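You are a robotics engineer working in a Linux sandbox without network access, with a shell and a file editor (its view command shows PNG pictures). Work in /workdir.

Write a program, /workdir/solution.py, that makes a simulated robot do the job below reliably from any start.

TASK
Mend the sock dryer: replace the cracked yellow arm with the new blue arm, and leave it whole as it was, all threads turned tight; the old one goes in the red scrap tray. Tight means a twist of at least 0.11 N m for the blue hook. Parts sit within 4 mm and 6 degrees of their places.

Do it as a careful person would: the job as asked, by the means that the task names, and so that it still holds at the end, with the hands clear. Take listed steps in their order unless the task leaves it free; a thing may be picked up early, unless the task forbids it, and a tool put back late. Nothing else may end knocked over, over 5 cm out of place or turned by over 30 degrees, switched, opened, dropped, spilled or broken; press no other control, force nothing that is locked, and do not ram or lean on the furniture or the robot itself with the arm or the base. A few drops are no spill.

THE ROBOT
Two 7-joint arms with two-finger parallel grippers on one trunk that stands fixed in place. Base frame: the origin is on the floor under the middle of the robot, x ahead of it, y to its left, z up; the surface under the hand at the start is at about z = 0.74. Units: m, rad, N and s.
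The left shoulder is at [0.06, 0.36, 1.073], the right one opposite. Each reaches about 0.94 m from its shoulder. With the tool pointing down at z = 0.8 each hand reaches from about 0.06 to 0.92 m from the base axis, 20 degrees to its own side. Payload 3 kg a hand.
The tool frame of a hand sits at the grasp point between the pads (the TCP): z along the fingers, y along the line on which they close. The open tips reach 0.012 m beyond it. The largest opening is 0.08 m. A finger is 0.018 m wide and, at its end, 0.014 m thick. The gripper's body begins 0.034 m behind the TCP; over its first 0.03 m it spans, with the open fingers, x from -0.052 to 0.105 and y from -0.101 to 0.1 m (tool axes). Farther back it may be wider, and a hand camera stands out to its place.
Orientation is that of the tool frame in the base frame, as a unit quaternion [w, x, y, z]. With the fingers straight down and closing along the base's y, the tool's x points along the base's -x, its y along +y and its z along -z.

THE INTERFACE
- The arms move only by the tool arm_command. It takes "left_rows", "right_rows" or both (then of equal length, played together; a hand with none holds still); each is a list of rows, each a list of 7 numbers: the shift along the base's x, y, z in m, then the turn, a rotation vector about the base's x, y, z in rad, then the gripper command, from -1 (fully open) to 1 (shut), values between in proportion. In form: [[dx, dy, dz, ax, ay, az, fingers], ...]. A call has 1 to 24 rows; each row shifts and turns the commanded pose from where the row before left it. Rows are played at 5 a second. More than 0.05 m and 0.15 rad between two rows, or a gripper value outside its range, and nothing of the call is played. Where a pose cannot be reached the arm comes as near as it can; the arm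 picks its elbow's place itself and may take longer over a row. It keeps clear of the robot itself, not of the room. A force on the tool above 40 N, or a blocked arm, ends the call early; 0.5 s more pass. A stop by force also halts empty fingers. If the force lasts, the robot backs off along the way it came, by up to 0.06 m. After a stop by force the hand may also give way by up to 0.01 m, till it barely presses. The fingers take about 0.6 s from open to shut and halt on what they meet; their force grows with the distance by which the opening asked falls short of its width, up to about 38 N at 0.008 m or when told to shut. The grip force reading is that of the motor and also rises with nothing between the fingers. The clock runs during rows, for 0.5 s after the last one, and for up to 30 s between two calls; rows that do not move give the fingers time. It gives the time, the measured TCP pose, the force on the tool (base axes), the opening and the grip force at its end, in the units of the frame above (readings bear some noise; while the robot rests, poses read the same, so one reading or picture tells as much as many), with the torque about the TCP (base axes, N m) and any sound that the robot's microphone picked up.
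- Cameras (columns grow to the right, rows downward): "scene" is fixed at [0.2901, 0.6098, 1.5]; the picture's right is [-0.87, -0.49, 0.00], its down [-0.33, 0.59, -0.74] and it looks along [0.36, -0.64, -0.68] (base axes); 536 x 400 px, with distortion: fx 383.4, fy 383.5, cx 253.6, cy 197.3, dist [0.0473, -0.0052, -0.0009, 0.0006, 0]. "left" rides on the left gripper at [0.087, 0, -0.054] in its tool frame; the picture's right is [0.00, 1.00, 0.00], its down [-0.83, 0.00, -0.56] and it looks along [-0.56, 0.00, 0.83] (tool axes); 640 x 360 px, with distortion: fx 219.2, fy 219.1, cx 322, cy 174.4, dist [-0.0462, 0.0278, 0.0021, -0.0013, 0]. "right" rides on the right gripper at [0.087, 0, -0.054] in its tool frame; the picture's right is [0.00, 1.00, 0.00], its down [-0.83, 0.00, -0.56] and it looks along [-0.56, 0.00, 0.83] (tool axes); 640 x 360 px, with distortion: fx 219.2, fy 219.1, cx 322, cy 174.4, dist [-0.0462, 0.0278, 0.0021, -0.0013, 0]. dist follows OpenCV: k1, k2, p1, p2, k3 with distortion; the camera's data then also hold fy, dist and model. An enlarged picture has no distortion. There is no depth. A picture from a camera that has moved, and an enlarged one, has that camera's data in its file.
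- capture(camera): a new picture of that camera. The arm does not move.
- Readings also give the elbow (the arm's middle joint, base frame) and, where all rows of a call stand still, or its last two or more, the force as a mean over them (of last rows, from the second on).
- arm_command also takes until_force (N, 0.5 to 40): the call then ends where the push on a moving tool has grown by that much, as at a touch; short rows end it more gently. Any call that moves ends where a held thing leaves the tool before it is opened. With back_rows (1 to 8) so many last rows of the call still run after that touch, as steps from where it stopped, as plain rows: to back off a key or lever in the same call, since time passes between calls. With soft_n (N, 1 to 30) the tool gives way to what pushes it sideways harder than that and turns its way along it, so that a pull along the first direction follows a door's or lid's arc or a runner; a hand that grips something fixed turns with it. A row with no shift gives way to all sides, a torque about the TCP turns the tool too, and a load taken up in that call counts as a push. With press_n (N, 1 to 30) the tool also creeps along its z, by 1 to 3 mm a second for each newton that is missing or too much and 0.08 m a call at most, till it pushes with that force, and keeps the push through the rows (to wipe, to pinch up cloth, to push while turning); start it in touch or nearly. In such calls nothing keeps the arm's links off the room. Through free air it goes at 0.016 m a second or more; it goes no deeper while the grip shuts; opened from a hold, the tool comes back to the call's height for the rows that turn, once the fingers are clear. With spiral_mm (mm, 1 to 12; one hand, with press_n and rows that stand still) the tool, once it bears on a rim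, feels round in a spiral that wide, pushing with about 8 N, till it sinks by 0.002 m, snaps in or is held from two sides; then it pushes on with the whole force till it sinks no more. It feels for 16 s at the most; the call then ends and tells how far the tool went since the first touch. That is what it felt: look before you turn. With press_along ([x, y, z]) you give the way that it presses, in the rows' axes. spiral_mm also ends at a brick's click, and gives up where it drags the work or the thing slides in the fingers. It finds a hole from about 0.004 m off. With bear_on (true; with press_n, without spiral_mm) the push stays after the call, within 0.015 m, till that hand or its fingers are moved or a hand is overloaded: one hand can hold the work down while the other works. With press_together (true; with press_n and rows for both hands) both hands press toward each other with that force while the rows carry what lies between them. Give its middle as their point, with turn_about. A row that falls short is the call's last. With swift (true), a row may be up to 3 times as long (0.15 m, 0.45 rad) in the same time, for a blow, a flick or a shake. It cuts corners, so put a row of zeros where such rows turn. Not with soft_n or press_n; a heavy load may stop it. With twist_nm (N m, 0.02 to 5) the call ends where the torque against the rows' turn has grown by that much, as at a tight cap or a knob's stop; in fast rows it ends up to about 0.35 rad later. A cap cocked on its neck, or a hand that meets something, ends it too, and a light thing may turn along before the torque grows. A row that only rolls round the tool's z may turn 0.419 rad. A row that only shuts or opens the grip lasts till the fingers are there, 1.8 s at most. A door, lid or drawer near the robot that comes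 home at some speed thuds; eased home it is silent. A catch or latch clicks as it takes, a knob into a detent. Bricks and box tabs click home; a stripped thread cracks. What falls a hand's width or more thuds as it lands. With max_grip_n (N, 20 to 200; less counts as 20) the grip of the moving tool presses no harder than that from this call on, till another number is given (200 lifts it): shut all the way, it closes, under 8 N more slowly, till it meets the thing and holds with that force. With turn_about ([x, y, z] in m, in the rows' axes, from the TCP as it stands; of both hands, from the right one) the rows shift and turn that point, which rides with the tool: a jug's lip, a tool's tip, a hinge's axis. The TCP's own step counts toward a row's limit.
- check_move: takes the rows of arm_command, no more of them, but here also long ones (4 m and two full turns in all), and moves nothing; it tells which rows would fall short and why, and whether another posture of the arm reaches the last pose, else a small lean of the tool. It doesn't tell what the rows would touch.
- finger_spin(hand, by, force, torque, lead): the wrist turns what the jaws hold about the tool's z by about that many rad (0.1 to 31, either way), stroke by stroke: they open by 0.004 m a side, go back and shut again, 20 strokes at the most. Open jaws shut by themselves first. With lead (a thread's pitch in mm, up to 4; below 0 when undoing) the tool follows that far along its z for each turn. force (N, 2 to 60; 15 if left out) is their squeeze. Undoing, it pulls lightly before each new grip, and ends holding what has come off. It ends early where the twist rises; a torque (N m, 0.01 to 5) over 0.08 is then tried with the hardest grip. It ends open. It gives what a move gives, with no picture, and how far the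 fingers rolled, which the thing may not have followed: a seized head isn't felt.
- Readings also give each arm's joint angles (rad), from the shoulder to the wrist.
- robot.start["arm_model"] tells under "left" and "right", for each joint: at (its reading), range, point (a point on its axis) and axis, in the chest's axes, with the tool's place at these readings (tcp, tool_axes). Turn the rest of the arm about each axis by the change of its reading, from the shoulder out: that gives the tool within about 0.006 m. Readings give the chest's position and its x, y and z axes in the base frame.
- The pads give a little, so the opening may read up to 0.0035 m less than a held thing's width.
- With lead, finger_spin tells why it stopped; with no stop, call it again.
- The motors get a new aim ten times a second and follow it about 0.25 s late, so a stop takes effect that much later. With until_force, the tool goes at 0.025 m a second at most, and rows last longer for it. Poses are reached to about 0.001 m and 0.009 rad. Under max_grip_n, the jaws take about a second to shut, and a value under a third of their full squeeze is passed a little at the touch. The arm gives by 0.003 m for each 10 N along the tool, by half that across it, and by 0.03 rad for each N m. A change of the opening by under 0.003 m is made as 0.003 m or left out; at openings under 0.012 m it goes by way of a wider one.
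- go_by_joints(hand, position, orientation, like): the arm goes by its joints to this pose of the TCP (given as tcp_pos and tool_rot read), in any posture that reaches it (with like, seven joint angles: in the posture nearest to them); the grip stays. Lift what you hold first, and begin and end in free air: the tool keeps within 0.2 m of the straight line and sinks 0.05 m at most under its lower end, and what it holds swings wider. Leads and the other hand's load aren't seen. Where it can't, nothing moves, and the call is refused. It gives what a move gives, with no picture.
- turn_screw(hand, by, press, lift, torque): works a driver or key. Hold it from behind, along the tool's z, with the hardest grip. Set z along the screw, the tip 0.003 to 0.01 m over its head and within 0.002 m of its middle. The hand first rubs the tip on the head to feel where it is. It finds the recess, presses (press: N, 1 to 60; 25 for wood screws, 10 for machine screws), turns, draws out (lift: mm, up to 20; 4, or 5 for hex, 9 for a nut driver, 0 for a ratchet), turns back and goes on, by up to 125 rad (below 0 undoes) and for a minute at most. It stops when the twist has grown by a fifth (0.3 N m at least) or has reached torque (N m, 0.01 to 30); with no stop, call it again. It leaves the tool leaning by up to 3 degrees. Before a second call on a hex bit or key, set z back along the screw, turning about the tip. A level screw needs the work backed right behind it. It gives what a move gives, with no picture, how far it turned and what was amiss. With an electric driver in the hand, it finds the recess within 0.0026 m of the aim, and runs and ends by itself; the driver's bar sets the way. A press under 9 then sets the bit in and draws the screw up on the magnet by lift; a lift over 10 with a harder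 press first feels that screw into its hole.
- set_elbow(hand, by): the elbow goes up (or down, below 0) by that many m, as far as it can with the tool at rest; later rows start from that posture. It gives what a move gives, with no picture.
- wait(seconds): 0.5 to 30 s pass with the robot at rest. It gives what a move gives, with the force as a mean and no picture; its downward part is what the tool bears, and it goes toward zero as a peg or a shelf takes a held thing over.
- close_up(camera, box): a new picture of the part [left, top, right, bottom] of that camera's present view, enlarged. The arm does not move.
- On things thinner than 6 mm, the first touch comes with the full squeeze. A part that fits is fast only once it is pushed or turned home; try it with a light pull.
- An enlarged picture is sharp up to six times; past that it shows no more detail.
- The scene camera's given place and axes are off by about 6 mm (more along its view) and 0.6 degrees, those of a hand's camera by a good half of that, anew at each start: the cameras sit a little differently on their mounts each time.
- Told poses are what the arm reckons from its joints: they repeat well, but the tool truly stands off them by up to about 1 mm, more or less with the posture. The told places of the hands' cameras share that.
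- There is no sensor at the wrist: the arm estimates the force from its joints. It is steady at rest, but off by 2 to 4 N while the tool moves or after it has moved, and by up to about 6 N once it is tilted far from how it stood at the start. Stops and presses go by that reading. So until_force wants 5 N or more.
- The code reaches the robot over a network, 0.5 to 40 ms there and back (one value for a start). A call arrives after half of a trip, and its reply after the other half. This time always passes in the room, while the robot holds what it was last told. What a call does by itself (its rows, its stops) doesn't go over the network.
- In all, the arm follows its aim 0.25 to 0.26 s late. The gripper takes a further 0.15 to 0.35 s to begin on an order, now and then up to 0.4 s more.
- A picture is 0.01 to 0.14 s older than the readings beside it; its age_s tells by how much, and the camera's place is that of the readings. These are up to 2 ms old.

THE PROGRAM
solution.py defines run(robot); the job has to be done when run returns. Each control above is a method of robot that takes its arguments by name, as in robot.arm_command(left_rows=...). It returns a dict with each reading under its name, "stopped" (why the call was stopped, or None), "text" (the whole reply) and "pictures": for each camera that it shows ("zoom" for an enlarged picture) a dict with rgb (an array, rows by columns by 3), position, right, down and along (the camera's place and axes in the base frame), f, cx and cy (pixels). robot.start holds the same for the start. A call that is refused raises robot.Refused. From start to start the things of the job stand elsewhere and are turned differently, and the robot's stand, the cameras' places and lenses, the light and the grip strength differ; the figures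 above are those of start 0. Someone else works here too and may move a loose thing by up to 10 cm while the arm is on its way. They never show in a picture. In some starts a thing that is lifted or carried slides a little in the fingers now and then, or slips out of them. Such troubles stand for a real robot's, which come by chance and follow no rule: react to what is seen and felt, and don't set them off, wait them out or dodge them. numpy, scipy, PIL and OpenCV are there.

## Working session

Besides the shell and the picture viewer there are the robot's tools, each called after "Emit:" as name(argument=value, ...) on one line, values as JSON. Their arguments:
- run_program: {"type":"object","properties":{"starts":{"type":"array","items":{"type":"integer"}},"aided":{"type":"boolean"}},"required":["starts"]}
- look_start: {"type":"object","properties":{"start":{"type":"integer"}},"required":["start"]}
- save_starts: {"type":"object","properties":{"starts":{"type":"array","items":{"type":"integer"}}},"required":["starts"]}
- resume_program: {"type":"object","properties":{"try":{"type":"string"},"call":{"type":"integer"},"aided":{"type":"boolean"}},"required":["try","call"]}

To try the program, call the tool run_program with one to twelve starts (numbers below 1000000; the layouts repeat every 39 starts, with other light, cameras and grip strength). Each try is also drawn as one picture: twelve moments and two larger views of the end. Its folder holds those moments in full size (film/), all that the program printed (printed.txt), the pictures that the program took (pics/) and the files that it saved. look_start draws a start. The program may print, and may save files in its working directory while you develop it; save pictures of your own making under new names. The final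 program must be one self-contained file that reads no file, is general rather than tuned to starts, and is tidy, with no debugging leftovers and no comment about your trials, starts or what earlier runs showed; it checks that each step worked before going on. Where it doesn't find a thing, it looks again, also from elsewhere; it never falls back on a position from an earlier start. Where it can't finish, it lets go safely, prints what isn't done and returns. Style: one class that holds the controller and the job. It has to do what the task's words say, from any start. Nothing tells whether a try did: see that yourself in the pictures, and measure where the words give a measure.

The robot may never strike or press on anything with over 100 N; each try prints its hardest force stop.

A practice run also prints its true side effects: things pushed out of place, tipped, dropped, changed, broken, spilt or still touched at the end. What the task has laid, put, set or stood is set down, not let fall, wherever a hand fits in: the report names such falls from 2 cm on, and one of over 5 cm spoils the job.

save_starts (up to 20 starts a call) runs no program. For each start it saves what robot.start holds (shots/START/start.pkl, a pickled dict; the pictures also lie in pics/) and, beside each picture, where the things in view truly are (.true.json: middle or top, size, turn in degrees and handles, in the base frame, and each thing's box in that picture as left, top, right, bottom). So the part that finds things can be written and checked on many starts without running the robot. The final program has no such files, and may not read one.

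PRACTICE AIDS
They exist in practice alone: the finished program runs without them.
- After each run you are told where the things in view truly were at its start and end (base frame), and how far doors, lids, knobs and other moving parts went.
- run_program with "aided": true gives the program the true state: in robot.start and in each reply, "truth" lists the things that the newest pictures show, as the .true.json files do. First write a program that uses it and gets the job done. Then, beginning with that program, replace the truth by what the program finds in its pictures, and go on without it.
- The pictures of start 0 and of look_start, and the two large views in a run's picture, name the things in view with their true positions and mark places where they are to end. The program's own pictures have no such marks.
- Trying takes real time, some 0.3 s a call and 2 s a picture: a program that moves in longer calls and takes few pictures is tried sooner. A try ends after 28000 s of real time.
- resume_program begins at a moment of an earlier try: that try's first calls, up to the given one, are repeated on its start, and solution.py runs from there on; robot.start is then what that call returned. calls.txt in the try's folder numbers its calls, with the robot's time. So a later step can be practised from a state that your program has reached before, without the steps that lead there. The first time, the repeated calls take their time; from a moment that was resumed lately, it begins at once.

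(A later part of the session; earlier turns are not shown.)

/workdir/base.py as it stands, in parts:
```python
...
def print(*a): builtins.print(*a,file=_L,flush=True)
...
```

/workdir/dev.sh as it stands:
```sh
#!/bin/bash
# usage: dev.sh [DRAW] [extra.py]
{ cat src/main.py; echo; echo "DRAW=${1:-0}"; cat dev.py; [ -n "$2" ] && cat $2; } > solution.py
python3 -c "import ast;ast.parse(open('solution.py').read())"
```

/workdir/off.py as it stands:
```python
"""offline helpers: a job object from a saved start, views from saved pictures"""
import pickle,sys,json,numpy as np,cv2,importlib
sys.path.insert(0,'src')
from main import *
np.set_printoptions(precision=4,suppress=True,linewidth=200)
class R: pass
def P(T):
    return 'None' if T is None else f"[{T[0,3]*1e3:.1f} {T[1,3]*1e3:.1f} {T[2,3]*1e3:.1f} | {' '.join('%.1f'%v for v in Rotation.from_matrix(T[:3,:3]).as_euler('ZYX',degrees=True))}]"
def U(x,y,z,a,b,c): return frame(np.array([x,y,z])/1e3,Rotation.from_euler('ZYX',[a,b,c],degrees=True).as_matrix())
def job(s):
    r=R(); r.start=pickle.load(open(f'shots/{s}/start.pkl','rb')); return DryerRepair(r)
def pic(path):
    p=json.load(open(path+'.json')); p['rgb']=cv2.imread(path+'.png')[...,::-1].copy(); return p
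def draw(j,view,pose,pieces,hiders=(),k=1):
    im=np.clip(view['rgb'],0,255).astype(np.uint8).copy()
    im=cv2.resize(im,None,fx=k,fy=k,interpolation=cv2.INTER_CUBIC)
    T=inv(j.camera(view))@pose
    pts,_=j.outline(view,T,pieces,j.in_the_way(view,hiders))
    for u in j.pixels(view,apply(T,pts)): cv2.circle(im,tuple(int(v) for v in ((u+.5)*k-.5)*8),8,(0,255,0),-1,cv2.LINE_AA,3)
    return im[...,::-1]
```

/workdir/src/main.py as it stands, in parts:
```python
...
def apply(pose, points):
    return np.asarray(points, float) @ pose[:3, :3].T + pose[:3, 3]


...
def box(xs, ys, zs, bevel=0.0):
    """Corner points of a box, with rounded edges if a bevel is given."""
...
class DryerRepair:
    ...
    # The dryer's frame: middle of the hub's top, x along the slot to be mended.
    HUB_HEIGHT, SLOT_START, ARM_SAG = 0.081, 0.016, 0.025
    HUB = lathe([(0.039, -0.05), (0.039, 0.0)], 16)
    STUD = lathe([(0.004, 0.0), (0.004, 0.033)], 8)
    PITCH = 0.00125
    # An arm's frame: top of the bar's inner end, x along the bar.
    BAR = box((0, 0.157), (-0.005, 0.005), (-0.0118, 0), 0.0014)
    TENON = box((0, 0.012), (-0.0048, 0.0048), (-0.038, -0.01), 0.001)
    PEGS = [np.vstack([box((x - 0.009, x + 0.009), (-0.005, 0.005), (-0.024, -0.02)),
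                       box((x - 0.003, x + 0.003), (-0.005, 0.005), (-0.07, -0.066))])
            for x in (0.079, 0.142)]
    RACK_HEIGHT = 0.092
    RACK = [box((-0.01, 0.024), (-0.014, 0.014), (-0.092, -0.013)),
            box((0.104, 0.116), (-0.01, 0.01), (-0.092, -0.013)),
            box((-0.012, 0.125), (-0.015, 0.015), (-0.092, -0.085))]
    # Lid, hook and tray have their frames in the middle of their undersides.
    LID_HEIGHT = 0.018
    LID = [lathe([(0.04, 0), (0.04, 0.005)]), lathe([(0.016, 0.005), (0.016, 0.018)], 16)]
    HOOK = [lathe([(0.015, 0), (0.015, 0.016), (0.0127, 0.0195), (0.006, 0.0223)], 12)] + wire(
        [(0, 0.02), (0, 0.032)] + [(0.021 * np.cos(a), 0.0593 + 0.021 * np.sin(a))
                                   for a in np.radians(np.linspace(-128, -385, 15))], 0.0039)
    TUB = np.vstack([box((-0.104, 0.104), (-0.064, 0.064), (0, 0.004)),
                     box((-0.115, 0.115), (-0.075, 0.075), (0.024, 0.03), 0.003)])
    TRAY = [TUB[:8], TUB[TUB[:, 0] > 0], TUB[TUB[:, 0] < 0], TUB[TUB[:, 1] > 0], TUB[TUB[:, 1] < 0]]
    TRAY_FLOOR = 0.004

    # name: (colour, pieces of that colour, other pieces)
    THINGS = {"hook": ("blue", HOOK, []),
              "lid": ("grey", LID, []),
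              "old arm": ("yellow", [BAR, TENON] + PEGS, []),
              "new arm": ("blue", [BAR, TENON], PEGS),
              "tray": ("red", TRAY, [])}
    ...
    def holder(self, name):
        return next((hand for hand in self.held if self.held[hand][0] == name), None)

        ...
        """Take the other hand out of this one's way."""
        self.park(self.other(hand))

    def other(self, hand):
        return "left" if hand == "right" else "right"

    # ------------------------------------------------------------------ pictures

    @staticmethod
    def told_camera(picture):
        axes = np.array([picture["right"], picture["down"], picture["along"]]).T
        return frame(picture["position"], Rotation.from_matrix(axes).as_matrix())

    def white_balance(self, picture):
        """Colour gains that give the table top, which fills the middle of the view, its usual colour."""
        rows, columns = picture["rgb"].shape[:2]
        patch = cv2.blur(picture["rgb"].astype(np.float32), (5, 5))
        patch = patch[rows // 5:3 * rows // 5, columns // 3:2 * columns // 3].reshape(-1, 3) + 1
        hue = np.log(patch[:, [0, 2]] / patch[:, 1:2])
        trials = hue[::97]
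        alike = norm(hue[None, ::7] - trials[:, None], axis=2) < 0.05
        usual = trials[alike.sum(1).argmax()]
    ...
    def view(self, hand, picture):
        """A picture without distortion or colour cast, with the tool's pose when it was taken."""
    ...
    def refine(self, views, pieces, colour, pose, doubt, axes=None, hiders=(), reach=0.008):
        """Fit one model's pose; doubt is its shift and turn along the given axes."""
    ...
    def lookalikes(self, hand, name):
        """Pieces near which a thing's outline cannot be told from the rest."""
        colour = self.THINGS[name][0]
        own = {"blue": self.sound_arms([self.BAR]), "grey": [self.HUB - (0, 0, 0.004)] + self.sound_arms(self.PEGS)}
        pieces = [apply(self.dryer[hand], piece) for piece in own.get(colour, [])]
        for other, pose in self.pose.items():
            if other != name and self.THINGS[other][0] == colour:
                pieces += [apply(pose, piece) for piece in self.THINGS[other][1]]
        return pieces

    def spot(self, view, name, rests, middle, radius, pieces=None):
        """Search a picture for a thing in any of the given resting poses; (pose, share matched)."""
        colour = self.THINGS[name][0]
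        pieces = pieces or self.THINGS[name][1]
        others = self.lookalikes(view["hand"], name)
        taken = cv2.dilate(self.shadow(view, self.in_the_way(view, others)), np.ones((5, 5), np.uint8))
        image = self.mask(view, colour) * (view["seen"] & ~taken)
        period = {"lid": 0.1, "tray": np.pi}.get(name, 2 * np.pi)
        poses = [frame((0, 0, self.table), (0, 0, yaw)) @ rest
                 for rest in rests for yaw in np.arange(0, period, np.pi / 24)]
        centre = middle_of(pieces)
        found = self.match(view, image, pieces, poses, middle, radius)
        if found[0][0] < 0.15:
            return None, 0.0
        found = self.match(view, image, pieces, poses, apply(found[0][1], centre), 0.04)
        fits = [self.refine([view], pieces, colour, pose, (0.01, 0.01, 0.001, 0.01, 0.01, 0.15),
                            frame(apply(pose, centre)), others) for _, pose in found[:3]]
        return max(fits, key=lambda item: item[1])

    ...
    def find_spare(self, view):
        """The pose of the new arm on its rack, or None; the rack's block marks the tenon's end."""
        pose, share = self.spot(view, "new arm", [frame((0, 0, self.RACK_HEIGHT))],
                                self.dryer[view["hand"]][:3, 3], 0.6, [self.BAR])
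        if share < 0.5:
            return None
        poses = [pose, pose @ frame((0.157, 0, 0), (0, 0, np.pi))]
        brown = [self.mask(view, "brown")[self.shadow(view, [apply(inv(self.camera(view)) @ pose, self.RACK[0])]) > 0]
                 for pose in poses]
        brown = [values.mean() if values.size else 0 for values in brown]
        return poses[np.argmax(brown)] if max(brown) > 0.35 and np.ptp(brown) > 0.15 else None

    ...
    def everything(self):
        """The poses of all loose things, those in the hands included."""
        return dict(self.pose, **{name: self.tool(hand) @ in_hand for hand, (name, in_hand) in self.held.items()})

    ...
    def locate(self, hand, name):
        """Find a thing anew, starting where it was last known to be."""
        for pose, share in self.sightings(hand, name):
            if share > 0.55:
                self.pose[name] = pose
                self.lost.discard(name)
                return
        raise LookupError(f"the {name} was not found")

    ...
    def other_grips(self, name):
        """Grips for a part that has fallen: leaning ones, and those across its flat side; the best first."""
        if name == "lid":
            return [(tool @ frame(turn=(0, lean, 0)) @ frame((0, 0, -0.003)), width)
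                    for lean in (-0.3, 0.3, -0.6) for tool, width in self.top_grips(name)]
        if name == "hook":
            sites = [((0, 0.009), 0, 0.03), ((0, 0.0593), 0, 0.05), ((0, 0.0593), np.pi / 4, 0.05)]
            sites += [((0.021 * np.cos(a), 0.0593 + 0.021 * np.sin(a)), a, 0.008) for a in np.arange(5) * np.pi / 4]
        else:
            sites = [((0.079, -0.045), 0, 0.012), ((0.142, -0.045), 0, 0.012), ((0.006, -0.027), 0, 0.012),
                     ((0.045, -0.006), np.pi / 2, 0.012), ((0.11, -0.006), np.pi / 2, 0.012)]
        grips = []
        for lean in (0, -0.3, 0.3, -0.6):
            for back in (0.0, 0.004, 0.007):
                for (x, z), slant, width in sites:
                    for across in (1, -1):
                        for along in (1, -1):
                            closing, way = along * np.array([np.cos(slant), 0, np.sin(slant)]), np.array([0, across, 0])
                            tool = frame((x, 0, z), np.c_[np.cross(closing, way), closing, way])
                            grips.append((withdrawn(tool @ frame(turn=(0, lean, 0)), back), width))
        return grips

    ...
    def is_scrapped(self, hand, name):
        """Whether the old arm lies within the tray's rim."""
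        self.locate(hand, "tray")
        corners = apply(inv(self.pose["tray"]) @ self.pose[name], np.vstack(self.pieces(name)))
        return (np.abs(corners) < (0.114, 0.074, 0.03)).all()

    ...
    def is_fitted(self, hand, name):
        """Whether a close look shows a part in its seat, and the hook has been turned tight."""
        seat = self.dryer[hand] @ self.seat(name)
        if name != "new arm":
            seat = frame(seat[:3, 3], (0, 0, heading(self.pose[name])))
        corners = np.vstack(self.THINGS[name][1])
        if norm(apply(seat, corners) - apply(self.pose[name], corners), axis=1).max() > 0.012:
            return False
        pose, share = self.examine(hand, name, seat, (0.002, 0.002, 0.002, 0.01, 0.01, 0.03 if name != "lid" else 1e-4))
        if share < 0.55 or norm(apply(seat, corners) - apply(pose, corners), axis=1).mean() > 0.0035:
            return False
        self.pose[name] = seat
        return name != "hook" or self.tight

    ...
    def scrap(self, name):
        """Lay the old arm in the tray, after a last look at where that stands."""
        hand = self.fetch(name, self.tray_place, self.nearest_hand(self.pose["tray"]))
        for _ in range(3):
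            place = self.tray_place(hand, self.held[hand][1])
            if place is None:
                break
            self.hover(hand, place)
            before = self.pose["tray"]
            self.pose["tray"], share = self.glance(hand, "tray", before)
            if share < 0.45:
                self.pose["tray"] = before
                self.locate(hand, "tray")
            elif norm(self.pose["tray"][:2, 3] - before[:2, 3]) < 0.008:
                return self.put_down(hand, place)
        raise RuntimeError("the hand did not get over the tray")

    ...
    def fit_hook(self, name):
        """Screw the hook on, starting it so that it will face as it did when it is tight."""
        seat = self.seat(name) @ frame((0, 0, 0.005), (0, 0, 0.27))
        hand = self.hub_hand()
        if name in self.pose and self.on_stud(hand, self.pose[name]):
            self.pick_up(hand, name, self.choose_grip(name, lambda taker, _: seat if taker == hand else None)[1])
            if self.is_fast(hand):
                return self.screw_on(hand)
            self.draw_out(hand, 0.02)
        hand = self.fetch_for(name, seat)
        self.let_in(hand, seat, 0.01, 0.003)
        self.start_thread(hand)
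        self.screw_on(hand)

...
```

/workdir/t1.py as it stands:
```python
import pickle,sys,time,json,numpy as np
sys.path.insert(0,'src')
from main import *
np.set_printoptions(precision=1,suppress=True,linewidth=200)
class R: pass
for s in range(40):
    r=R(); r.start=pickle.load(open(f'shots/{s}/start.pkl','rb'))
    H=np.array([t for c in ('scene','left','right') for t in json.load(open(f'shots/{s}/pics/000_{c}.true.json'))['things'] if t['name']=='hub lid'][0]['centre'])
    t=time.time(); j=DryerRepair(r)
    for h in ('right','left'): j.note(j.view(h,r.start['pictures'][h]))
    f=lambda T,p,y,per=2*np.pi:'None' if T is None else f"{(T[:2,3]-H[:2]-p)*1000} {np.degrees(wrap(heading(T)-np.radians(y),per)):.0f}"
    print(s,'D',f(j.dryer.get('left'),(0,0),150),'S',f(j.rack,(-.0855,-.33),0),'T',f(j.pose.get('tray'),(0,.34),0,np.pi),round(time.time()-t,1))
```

View /workdir/m.png

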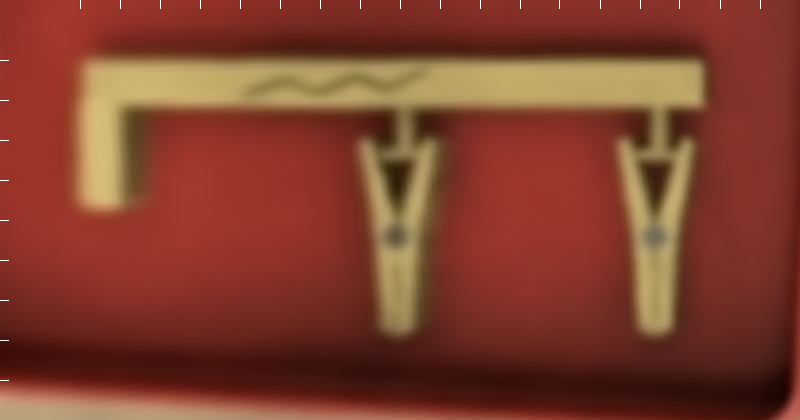

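```bash
cd /workdir && cat > /tmp/b.py <<'E'
from off import *
j=job(0); j.mount['left']=j.told_mount['left']@U(1.0,-1.5,-2.3,0,0,.1); j.mount['right']=j.told_mount['right']@U(.6,1.7,-2.0,.4,.2,0)
d='runs/026_start0/pics/'
def V(n,h,op=0.08):
    return dict(j.view(h,pic(d+n)),opening=op)
tv=[V('167_right','right',.0465),V('201_left','left',.028),V('000_left','left'),V('010_left','left',.055),V('014_left','left',.035),V('187_left','left',.01)]
def tray(a,b,h,r,a0,b0):
    t=np.arange(4)*np.pi/6
    ring=lambda a,b,r:np.vstack([np.c_[sx*(a-r+r*np.cos(t)),sy*(b-r+r*np.sin(t))] for sx in(1,-1) for sy in (1,-1)])
    top=ring(a,b,r); bot=ring(a0,b0,r*.7)
    return [np.vstack([np.c_[top,0*top[:,0]+h],np.c_[top,0*top[:,0]+h-.003],np.c_[bot,0*bot[:,0]]])]
def sc(p):
    s=[]
    for v in tv:
        pose,sh=j.refine([v],tray(*p),'red',U(680,290,740,0,0,0),(0.003,0.003,0.0005,1e-4,1e-4,0.01),reach=0.006); s.append(sh)
    return s
p=np.array([.115,.075,.03,.008,.104,.064]); best=np.mean(sc(p)); print(best)
for st in (.002,.001,.0005):
  for it in range(2):
    for i in range(6):
        for sg in (1,-1):
            while True:
                q=p.copy(); q[i]+=sg*st; v=np.mean(sc(q))
                if v>best+1e-3: best,p=v,q
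                else: break
  print(best,p,np.round(sc(p),2))
E
./py /tmp/b.py
cat > /tmp/c.py <<'E'
from off import *
j=job(0); j.mount['left']=j.told_mount['left']@U(1.0,-1.5,-2.3,0,0,.1); j.mount['right']=j.told_mount['right']@U(.6,1.7,-2.0,.4,.2,0)
d='runs/026_start0/pics/'
def V(n,h,op=0.08):
    return dict(j.view(h,pic(d+n)),opening=op)
lying=U(752.5,295.6,749.5,176.5,0.1,89.9); inhub=U(665.5,-41.8,820.9,150,1.4,0)
tv=[(V('199_left','left',.028),lying),(V('201_left','left',.028),lying),(V('173_zoom','left',.032),inhub),(V('188_zoom','left',.0101),U(757.3,240.6,905.2,-179.9,-25.9,0.4)),(V('165_right','right',.0465),inhub),(V('005_left','left',.08),inhub),(V('014_left','left',.035),inhub),(V('020_right','right',.08),inhub),(V('030_right','right',.035),inhub)]
def arm(x1,x2,w0,w1,w2,z0,z1,z2,t,tx,tz,ty):
    f=lambda x,w,z:box((x-w,x+w),(-t,t),(z,z))
    return [j.BAR,box((0,tx),(-ty,ty),(tz,-.01),.001)]+[np.vstack([f(x,*a),f(x,*b)]) for x in (x1,x2) for a,b in (((w0,z0),(w1,z1)),((w1,z1),(w2,z2)))]
def sc(p):
    s=[]
    for v,T in tv:
        pose,sh=j.refine([v],arm(*p),'yellow',T,(0.002,0.002,0.001,.01,.01,0.01),reach=0.004,hiders=[apply(U(680,-50,820.7,150,0,0),j.HUB)] if T is inhub else []); s.append(sh)
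    return s
p=np.array([.0795,.144,.0098,.0055,.0042,-.0195,-.045,-.0695,.005,.012,-.038,.0048]); best=np.mean(sc(p)); print(best,np.round(sc(p),2))
for st in (.001,.0005):
  for it in range(1):
    for i in range(len(p)):
        for sg in (1,-1):
            while True:
                q=p.copy(); q[i]+=sg*st; v=np.mean(sc(q))
                if v>best+2e-3: best,p=v,q
                else: break
  print(best,p,np.round(sc(p),2))
E
./py /tmp/c.py
```

```text
0.5868672590883832
0.791679626414524 [0.111 0.073 0.028 0.008 0.104 0.064] [0.69 0.97 0.99 0.53 0.76 0.81]
0.791679626414524 [0.111 0.073 0.028 0.008 0.104 0.064] [0.69 0.97 0.99 0.53 0.76 0.81]
0.8282328165763321 [0.1115 0.073  0.028  0.008  0.1035 0.064 ] [0.87 0.99 0.99 0.53 0.77 0.82]
0.7047571385160613 [0.59 0.58 0.84 0.87 0.78 0.49 0.69 0.78 0.72]
0.7475737931683671 [ 0.0795  0.144   0.0098  0.0045  0.0032 -0.0215 -0.046  -0.0665  0.005   0.012  -0.038   0.0048] [0.69 0.66 0.84 0.97 0.76 0.48 0.76 0.85 0.73]
0.7555468453140404 [ 0.0795  0.144   0.0098  0.0045  0.0032 -0.0215 -0.046  -0.067   0.005   0.012  -0.038   0.0048] [0.7  0.67 0.85 0.97 0.78 0.48 0.75 0.87 0.74]
```

```bash
cd /workdir && ./py - <<'E'
import json
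S=set()
for s in range(40):
    for t in json.load(open(f'shots/{s}/pics/000_scene.true.json'))['things']:
        if 'size' in t: S.add((t['name'],tuple(t['size'])))
print(sorted(S))
s=open('src/main.py').read()
def rep(a,b,n=1):
    global s
    assert s.count(a)==n,(s.count(a),a)
    s=s.replace(a,b)
rep('''    PEGS = [np.vstack([box((x - 0.009, x + 0.009), (-0.005, 0.005), (-0.024, -0.02)),
                       box((x - 0.003, x + 0.003), (-0.005, 0.005), (-0.07, -0.066))])
            for x in (0.079, 0.142)]''','''    PEGS = [np.vstack([box((x - half, x + half), (-0.005, 0.005), (z, z)) for half, z in ends])
            for x in (0.0795, 0.144)
            for ends in (((0.0098, -0.021), (0.0048, -0.046)), ((0.0048, -0.046), (0.0035, -0.069)))]''')
rep('''    TUB = np.vstack([box((-0.104, 0.104), (-0.064, 0.064), (0, 0.004)),
                     box((-0.115, 0.115), (-0.075, 0.075), (0.024, 0.03), 0.003)])
    TRAY = [TUB[:8], TUB[TUB[:, 0] > 0], TUB[TUB[:, 0] < 0], TUB[TUB[:, 1] > 0], TUB[TUB[:, 1] < 0]]''',
'''    TUB = np.vstack([box((-0.102, 0.102), (-0.063, 0.063), (0, 0.004)),
                     box((-0.1115, 0.1115), (-0.067, 0.067), (0.025, 0.028)),
                     box((-0.1055, 0.1055), (-0.073, 0.073), (0.025, 0.028))])
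    TRAY = [TUB[:8], TUB[TUB[:, 0] > 0], TUB[TUB[:, 0] < 0], TUB[TUB[:, 1] > 0], TUB[TUB[:, 1] < 0]]''')
rep('''        for other, pose in self.pose.items():
            if other != name and self.THINGS[other][0] == colour:
                pieces += [apply(pose, piece) for piece in self.THINGS[other][1]]
        return pieces''','''        for other, pose in self.everything().items():
            if other != name and (self.THINGS[other][0] == colour or self.holder(other)):
                pieces += [apply(pose, piece) for piece in self.THINGS[other][1]]
        return pieces''')
rep('''    def spot(self, view''','''    @staticmethod
    def is_match(name, share):
        """Whether enough of a thing's outline was matched; yellow stands out least from the table."""
        return share > (0.45 if name == "old arm" else 0.55)

    def spot(self, view''')
rep('''            if share > 0.55:
                self.pose[name] = pose''','''            if self.is_match(name, share):
                self.pose[name] = pose''')
rep('''            if share < 0.5:
                raise RuntimeError(f"the {name} is not where it was")''','''            if not self.is_match(name, share):
                raise RuntimeError(f"the {name} is not where it was")''')
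rep('''            if share > 0.55:
                self.held[hand]''','''            if self.is_match(name, share):
                self.held[hand]''')
rep('''        if share < 0.55 or norm(apply(seat''','''        if not self.is_match(name, share) or norm(apply(seat''')
rep('''            if share < 0.45:
                self.pose["tray"] = before''','''            if not self.is_match("tray", share):
                self.pose["tray"] = before''')
rep("((0.079, -0.045), 0, 0.012), ((0.142, -0.045), 0, 0.012)","((0.0795, -0.055), 0, 0.009), ((0.144, -0.055), 0, 0.009)")
rep("return (np.abs(corners) < (0.114, 0.074, 0.03)).all()","return (np.abs(corners) < (0.111, 0.073, 0.03)).all()")
rep("(0, 0, 0.27))","(0, 0, 0.35))")
open('src/main.py','w').write(s)
E
./py t1.py | cut -c1-100; ./dev.sh 0
```

```text
[('blue arm', (0.157, 0.01, 0.07)), ('blue hook', (0.052, 0.03, 0.085)), ('cracked yellow arm', (0.157, 0.01, 0.07)), ('hub lid', (0.08, 0.076, 0.018)), ('red scrap tray', (0.15, 0.23, 0.03)), ('scrap tray', (0.142, 0.222))]
0 D [-6.9 -5.7] 2 S [-2.9 -1.6] 0 T [-12.5 -16.8] -0 0.4
1 D [-7.1 -5.2] 2 S [ 3.2 -3.6] 2 T [-12. -13.] -0 0.4
2 D [-6.2 -6.8] 2 S [ 2.7 -1.1] 0 T [ -9.6 -19.2] 0 0.4
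3 D [-1.3 -1.3] -2 S [-2.2  2.3] -0 T [-7.5  7.9] -0 0.4
4 D [-5.4 -0.8] 2 S [ 0.7 -0.8] 1 T [ -9.7 -10.5] -0 0.4
5 D [ 3.5 -5.1] -2 S [ 4.1 -2.2] -1 T [11.6 -9.4] -0 0.4
6 D [-4.  -4.5] -2 S [2.1 4.1] -0 T [ -7.9 -10.9] -0 0.4
7 D [ 3.6 -7.4] -2 S [ 2.  -5.4] -1 T [ -2.3 -13.9] -1 0.4
8 D [-7.1 -0.9] 2 S [-5.9  5.1] 0 T [-5.6 -7.7] 0 0.4
9 D [ 0.7 -0.2] -2 S [3.  0.5] -0 T [-8.2 -2.7] -0 0.4
10 D [-0.3 -5.8] -2 S [-0.2  0.7] -0 T [  7.3 -13.4] -0 0.4
11 D [-4.2 -7.8] 2 S [-7.8  0.3] -0 T [ -8.9 -19.7] -0 0.4
12 D [-0.4 -3.2] -2 S [-4.5 -2.5] 2 T [-6.3 -8.6] -0 0.4
13 D [ 3.6 -8.7] -2 S [-2.6 -1.4] -0 T [  3.3 -17.8] -0 0.4
14 D [-10.2  -7. ] 2 S [-9.1 -4.1] 1 T [-16.6 -16.4] -0 0.4
15 D [-1.9 -1.8] -2 S [-6.4  2.7] -0 T [ 5.6 -4. ] -1 0.4
16 D [-1.6  1. ] -2 S [0.9 2.4] -0 T [ 5.3 -4.9] -1 0.4
17 D [3.7 2.9] 2 S [ 3.9 -3.2] -0 T [-7.9  1.7] 0 0.4
18 D [ 2.8 -4.3] 2 S [ 3.7 -4.3] 0 T [ -5.5 -12.4] 0 0.4
19 D [-1.  -3.9] 2 S [-0.3 -5.7] -0 T [ -7.4 -10.8] -0 0.4
20 D [-7.6 -2.3] 2 S [-10.5   6.3] -0 T [ -4.8 -11.8] -1 0.4
21 D [-5.  -2.8] -2 S [-6.   0.2] 0 T [-3.  -8.4] -0 0.4
22 D [-4.4 -2.3] 2 S [-5.2  3.7] 0 T [ -2.6 -11. ] 0 0.4
23 D [-7.2  0.3] 2 S [-2.1  6.1] 0 T [-12.7 -10. ] 0 0.4
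24 D [-8.2 -0.8] -2 S [-11.   -0.1] 1 T [-13.7  -8.6] -0 0.4
25 D [ 0.5 -2.3] 2 S [ 0.1 -4.6] 2 T [ 1.2 -7.7] 0 0.4
26 D [-8.7  2.7] 2 S [-6.1  0.6] 1 T [-17.9  -2.6] 0 0.5
27 D [ 1.  -4.6] 2 S [ 0.2 -1. ] 2 T [ -5.1 -13.3] 0 0.5
28 D [-6.2 -3.5] 2 S [-4.3  0.9] 0 T [-14.6 -10.5] -0 0.5
29 D [-2.2 -4.1] -2 S [-0.7 -1.7] -2 T [  1. -12.] -1 0.4
30 D [-0.1 -0.1] -2 S [-3.4  4.4] -0 T [ 4.5 -7. ] -0 0.4
31 D [-1.9 -7.4] -2 S [-2.4 -0.5] 0 T [ -6.3 -11.8] -0 0.4
32 D [-7.2 -2. ] -2 S [-9.2  4.7] 0 T [-11.5 -10.6] -0 0.4
33 D [ 3.7 -3.8] -2 S [-4.2 -3.2] -0 T [  8.6 -10.8] -0 0.4
34 D [ 1.9 -2.9] -2 S [1.7 2. ] -2 T [-5.7 -7.3] -0 0.4
35 D [ -8. -11.] 2 S [-6.  -0.8] 0 T [ -9.  -19.3] -2 0.4
36 D [-8.9 -4.8] 2 S [-4.7 -6.6] 0 T [-15.5 -14.4] -0 0.4
37 D [-5.2 -8.6] -2 S [-6.2  0. ] 0 T [ -9.7 -17.1] 0 0.4
38 D [-2.5 -0.2] 2 S [-0.   1.2] 0 T [-11.3  -5.7] 0 0.4
39 D [-9.9 -5.8] 2 S [-12.1  -4.2] 2 T [-13.9 -13.4] -1 0.4
```

Emit:
run_program(starts=[11,15,16,21,34,13], aided=true)

```text
start 11: the program ran to its end; ended at 218 s after 146 calls; force stops 0; side effects: none; picture: runs/027_start11/film.png
truly, at the start (base frame, m): blue arm middle [0.68, -0.145, 0.785], turned -90.0 degrees; blue arm middle [0.762, -0.097, 0.785], turned -30.0 degrees; blue arm middle [0.762, -0.003, 0.785], turned 30.0 degrees; blue arm middle [0.68, 0.045, 0.785], turned 90.0 degrees; blue arm middle [0.673, -0.38, 0.797], turned 0.0 degrees; blue arm middle [0.598, -0.097, 0.785], turned -150.0 degrees; hub lid middle [0.68, -0.05, 0.83], turned -90.0 degrees; blue hook middle [0.68, -0.05, 0.882], turned -90.0 degrees; cracked yellow arm middle [0.598, -0.003, 0.785], turned 150.0 degrees; scrap tray top [0.68, 0.29, 0.744], turned -90.0 degrees
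truly, at the end (base frame, m): blue arm middle [0.68, -0.144, 0.784], turned -90.0 degrees; blue arm middle [0.762, -0.097, 0.784], turned -30.0 degrees; blue arm middle [0.762, -0.003, 0.784], turned 30.0 degrees; blue arm middle [0.68, 0.044, 0.784], turned 90.0 degrees; blue arm middle [0.673, -0.38, 0.797], turned 0.0 degrees; blue arm middle [0.598, -0.097, 0.784], turned -150.0 degrees; hub lid middle [0.68, -0.05, 0.83], turned -90.0 degrees; blue hook middle [0.666, -0.186, 0.75], turned -30.0 degrees; cracked yellow arm middle [0.598, -0.003, 0.784], turned 150.0 degrees; scrap tray top [0.68, 0.29, 0.744], turned -90.0 degrees
Trouble: the hook slipped out of the right hand.
Giving up: the hook was not found. Not done: take off the hook, take off the lid, scrap the old arm, fit the new arm, put the lid back, screw the hook tight.

start 15: the program ran to its end; ended at 502 s after 346 calls; force stops 0; side effects: none; picture: runs/027_start15/film.png
truly, at the start (base frame, m): blue arm middle [0.68, -0.245, 0.785], turned -90.0 degrees; blue arm middle [0.762, -0.197, 0.785], turned -30.0 degrees; blue arm middle [0.762, -0.103, 0.785], turned 30.0 degrees; blue arm middle [0.68, -0.056, 0.785], turned 90.0 degrees; blue arm middle [0.673, -0.48, 0.797], turned 0.0 degrees; blue arm middle [0.598, -0.197, 0.785], turned -150.0 degrees; hub lid middle [0.68, -0.15, 0.83], turned -90.0 degrees; blue hook middle [0.68, -0.15, 0.882], turned -90.0 degrees; cracked yellow arm middle [0.598, -0.103, 0.785], turned 150.0 degrees; scrap tray top [0.68, 0.19, 0.744], turned -90.0 degrees
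truly, at the end (base frame, m): blue arm middle [0.68, -0.245, 0.785], turned -90.0 degrees; blue arm middle [0.762, -0.197, 0.785], turned -30.0 degrees; blue arm middle [0.762, -0.103, 0.785], turned 30.0 degrees; blue arm middle [0.68, -0.056, 0.785], turned 90.0 degrees; blue arm middle [0.598, -0.102, 0.785], turned 150.0 degrees; blue arm middle [0.598, -0.197, 0.785], turned -150.0 degrees; hub lid middle [0.68, -0.15, 0.83], turned -89.0 degrees; blue hook middle [0.68, -0.15, 0.882], turned -89.0 degrees; cracked yellow arm middle [0.675, 0.166, 0.749], turned 175.0 degrees; scrap tray top [0.68, 0.19, 0.744], turned -90.0 degrees
The dryer is mended and the old arm is in the tray.

start 16: the program ran to its end; ended at 498 s after 338 calls; force stops 0; side effects: none; picture: runs/027_start16/film.png
truly, at the start (base frame, m): blue arm middle [0.68, -0.095, 0.785], turned -90.0 degrees; blue arm middle [0.762, -0.047, 0.785], turned -30.0 degrees; blue arm middle [0.762, 0.047, 0.785], turned 30.0 degrees; blue arm middle [0.68, 0.094, 0.785], turned 90.0 degrees; blue arm middle [0.673, -0.33, 0.797], turned 0.0 degrees; blue arm middle [0.598, -0.047, 0.785], turned -150.0 degrees; hub lid middle [0.68, 0.0, 0.83], turned -90.0 degrees; blue hook middle [0.68, 0.0, 0.882], turned -90.0 degrees; cracked yellow arm middle [0.598, 0.047, 0.785], turned 150.0 degrees; scrap tray top [0.68, 0.34, 0.744], turned -90.0 degrees
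truly, at the end (base frame, m): blue arm middle [0.68, -0.095, 0.785], turned -90.0 degrees; blue arm middle [0.762, -0.047, 0.785], turned -30.0 degrees; blue arm middle [0.762, 0.047, 0.785], turned 30.0 degrees; blue arm middle [0.68, 0.094, 0.785], turned 90.0 degrees; blue arm middle [0.598, 0.047, 0.785], turned 150.0 degrees; blue arm middle [0.598, -0.047, 0.785], turned -150.0 degrees; hub lid middle [0.681, 0.0, 0.83], turned -95.0 degrees; blue hook middle [0.68, 0.0, 0.882], turned -92.0 degrees; cracked yellow arm middle [0.674, 0.311, 0.749], turned 176.0 degrees; scrap tray top [0.68, 0.34, 0.744], turned -90.0 degrees
The dryer is mended and the old arm is in the tray.

start 21: the program ran to its end; ended at 384 s after 295 calls; force stops 0; side effects: dryer arm is still touched; picture: runs/027_start21/film.png
truly, at the start (base frame, m): blue arm middle [0.68, -0.145, 0.785], turned -90.0 degrees; blue arm middle [0.762, -0.097, 0.785], turned -30.0 degrees; blue arm middle [0.762, -0.003, 0.785], turned 30.0 degrees; blue arm middle [0.68, 0.044, 0.785], turned 90.0 degrees; blue arm middle [0.673, -0.38, 0.797], turned 0.0 degrees; blue arm middle [0.598, -0.097, 0.785], turned -150.0 degrees; hub lid middle [0.68, -0.05, 0.83], turned -90.0 degrees; blue hook middle [0.68, -0.05, 0.882], turned -90.0 degrees; cracked yellow arm middle [0.598, -0.003, 0.785], turned 150.0 degrees; scrap tray top [0.68, 0.29, 0.744], turned -90.0 degrees; red scrap tray middle [0.68, 0.29, 0.755], turned -90.0 degrees
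truly, at the end (base frame, m): blue arm middle [0.68, -0.145, 0.784], turned -90.0 degrees; blue arm middle [0.762, -0.097, 0.784], turned -30.0 degrees; blue arm middle [0.762, -0.003, 0.784], turned 30.0 degrees; blue arm middle [0.68, 0.044, 0.784], turned 90.0 degrees; blue arm middle [0.599, -0.002, 0.96], turned -108.0 degrees; blue arm middle [0.598, -0.097, 0.784], turned -150.0 degrees; hub lid middle [0.57, -0.582, 0.749], turned -150.0 degrees; blue hook middle [0.565, -0.248, 0.783], turned -120.0 degrees; cracked yellow arm middle [0.676, 0.255, 0.749], turned 176.0 degrees; scrap tray top [0.68, 0.291, 0.744], turned -90.0 degrees; red scrap tray middle [0.68, 0.291, 0.755], turned -90.0 degrees; leaflet middle [0.958, -0.108, 0.873], turned -87.0 degrees
Trouble: the new arm did not go into its seat.
Trouble: the new arm did not go into its seat.
Trouble: the new arm did not go into its seat.
Trouble: the new arm did not go into its seat.
Trouble: there is no place to put the new arm.
Trouble: the right hand cannot reach [ 0.743 -0.262  0.989].
Trouble: the right hand cannot reach [ 0.743 -0.262  0.989].
Giving up: too much went wrong with the new arm. Not done: fit the new arm, put the lid back, screw the hook tight.
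The right hand could not be taken clear: the right hand cannot reach [ 0.743 -0.262  0.989].

start 34: the program ran to its end; ended at 220 s after 151 calls; force stops 0; side effects: none; picture: runs/027_start34/film.png
truly, at the start (base frame, m): blue arm middle [0.78, -0.195, 0.785], turned -90.0 degrees; blue arm middle [0.862, -0.147, 0.785], turned -30.0 degrees; blue arm middle [0.862, -0.053, 0.785], turned 30.0 degrees; blue arm middle [0.78, -0.006, 0.785], turned 90.0 degrees; blue arm middle [0.773, -0.43, 0.797], turned 0.0 degrees; blue arm middle [0.698, -0.147, 0.785], turned -150.0 degrees; hub lid middle [0.78, -0.1, 0.83], turned -90.0 degrees; blue hook middle [0.78, -0.1, 0.882], turned -90.0 degrees; cracked yellow arm middle [0.698, -0.053, 0.785], turned 150.0 degrees; scrap tray top [0.78, 0.24, 0.744], turned -90.0 degrees
truly, at the end (base frame, m): blue arm middle [0.78, -0.195, 0.784], turned -90.0 degrees; blue arm middle [0.862, -0.147, 0.784], turned -30.0 degrees; blue arm middle [0.862, -0.053, 0.784], turned 30.0 degrees; blue arm middle [0.78, -0.006, 0.784], turned 90.0 degrees; blue arm middle [0.773, -0.43, 0.797], turned 0.0 degrees; blue arm middle [0.698, -0.147, 0.784], turned -150.0 degrees; hub lid middle [0.78, -0.1, 0.83], turned -90.0 degrees; blue hook middle [0.572, -0.322, 0.75], turned -61.0 degrees; cracked yellow arm middle [0.698, -0.053, 0.784], turned 150.0 degrees; scrap tray top [0.78, 0.24, 0.744], turned -90.0 degrees
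Trouble: the hook slipped out of the right hand.
Giving up: the hook was not found. Not done: take off the hook, take off the lid, scrap the old arm, fit the new arm, put the lid back, screw the hook tight.

start 13: the program ran to its end; ended at 592 s after 389 calls; force stops 0; side effects: none; picture: runs/027_start13/film.png
truly, at the start (base frame, m): blue arm middle [0.78, -0.045, 0.785], turned -90.0 degrees; blue arm middle [0.862, 0.003, 0.785], turned -30.0 degrees; blue arm middle [0.862, 0.097, 0.785], turned 30.0 degrees; blue arm middle [0.78, 0.144, 0.785], turned 90.0 degrees; blue arm middle [0.773, -0.28, 0.797], turned 0.0 degrees; blue arm middle [0.698, 0.003, 0.785], turned -150.0 degrees; hub lid middle [0.78, 0.05, 0.83], turned -90.0 degrees; blue hook middle [0.78, 0.05, 0.882], turned -90.0 degrees; cracked yellow arm middle [0.698, 0.097, 0.785], turned 150.0 degrees; scrap tray top [0.78, 0.39, 0.744], turned -90.0 degrees; red scrap tray middle [0.78, 0.39, 0.755], turned -90.0 degrees
truly, at the end (base frame, m): blue arm middle [0.78, -0.045, 0.785], turned -90.0 degrees; blue arm middle [0.862, 0.003, 0.785], turned -30.0 degrees; blue arm middle [0.862, 0.097, 0.785], turned 30.0 degrees; blue arm middle [0.78, 0.144, 0.785], turned 90.0 degrees; blue arm middle [0.698, 0.097, 0.785], turned 150.0 degrees; blue arm middle [0.698, 0.002, 0.785], turned -150.0 degrees; hub lid middle [0.779, 0.049, 0.83], turned -88.0 degrees; blue hook middle [0.78, 0.05, 0.882], turned -89.0 degrees; cracked yellow arm middle [0.772, 0.365, 0.749], turned 176.0 degrees; scrap tray top [0.78, 0.39, 0.744], turned -90.0 degrees
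Trouble: the fingers missed the hook.
Trouble: the hook slipped out of the left hand.
Giving up: the hook was not found. Not done: screw the hook tight.
```

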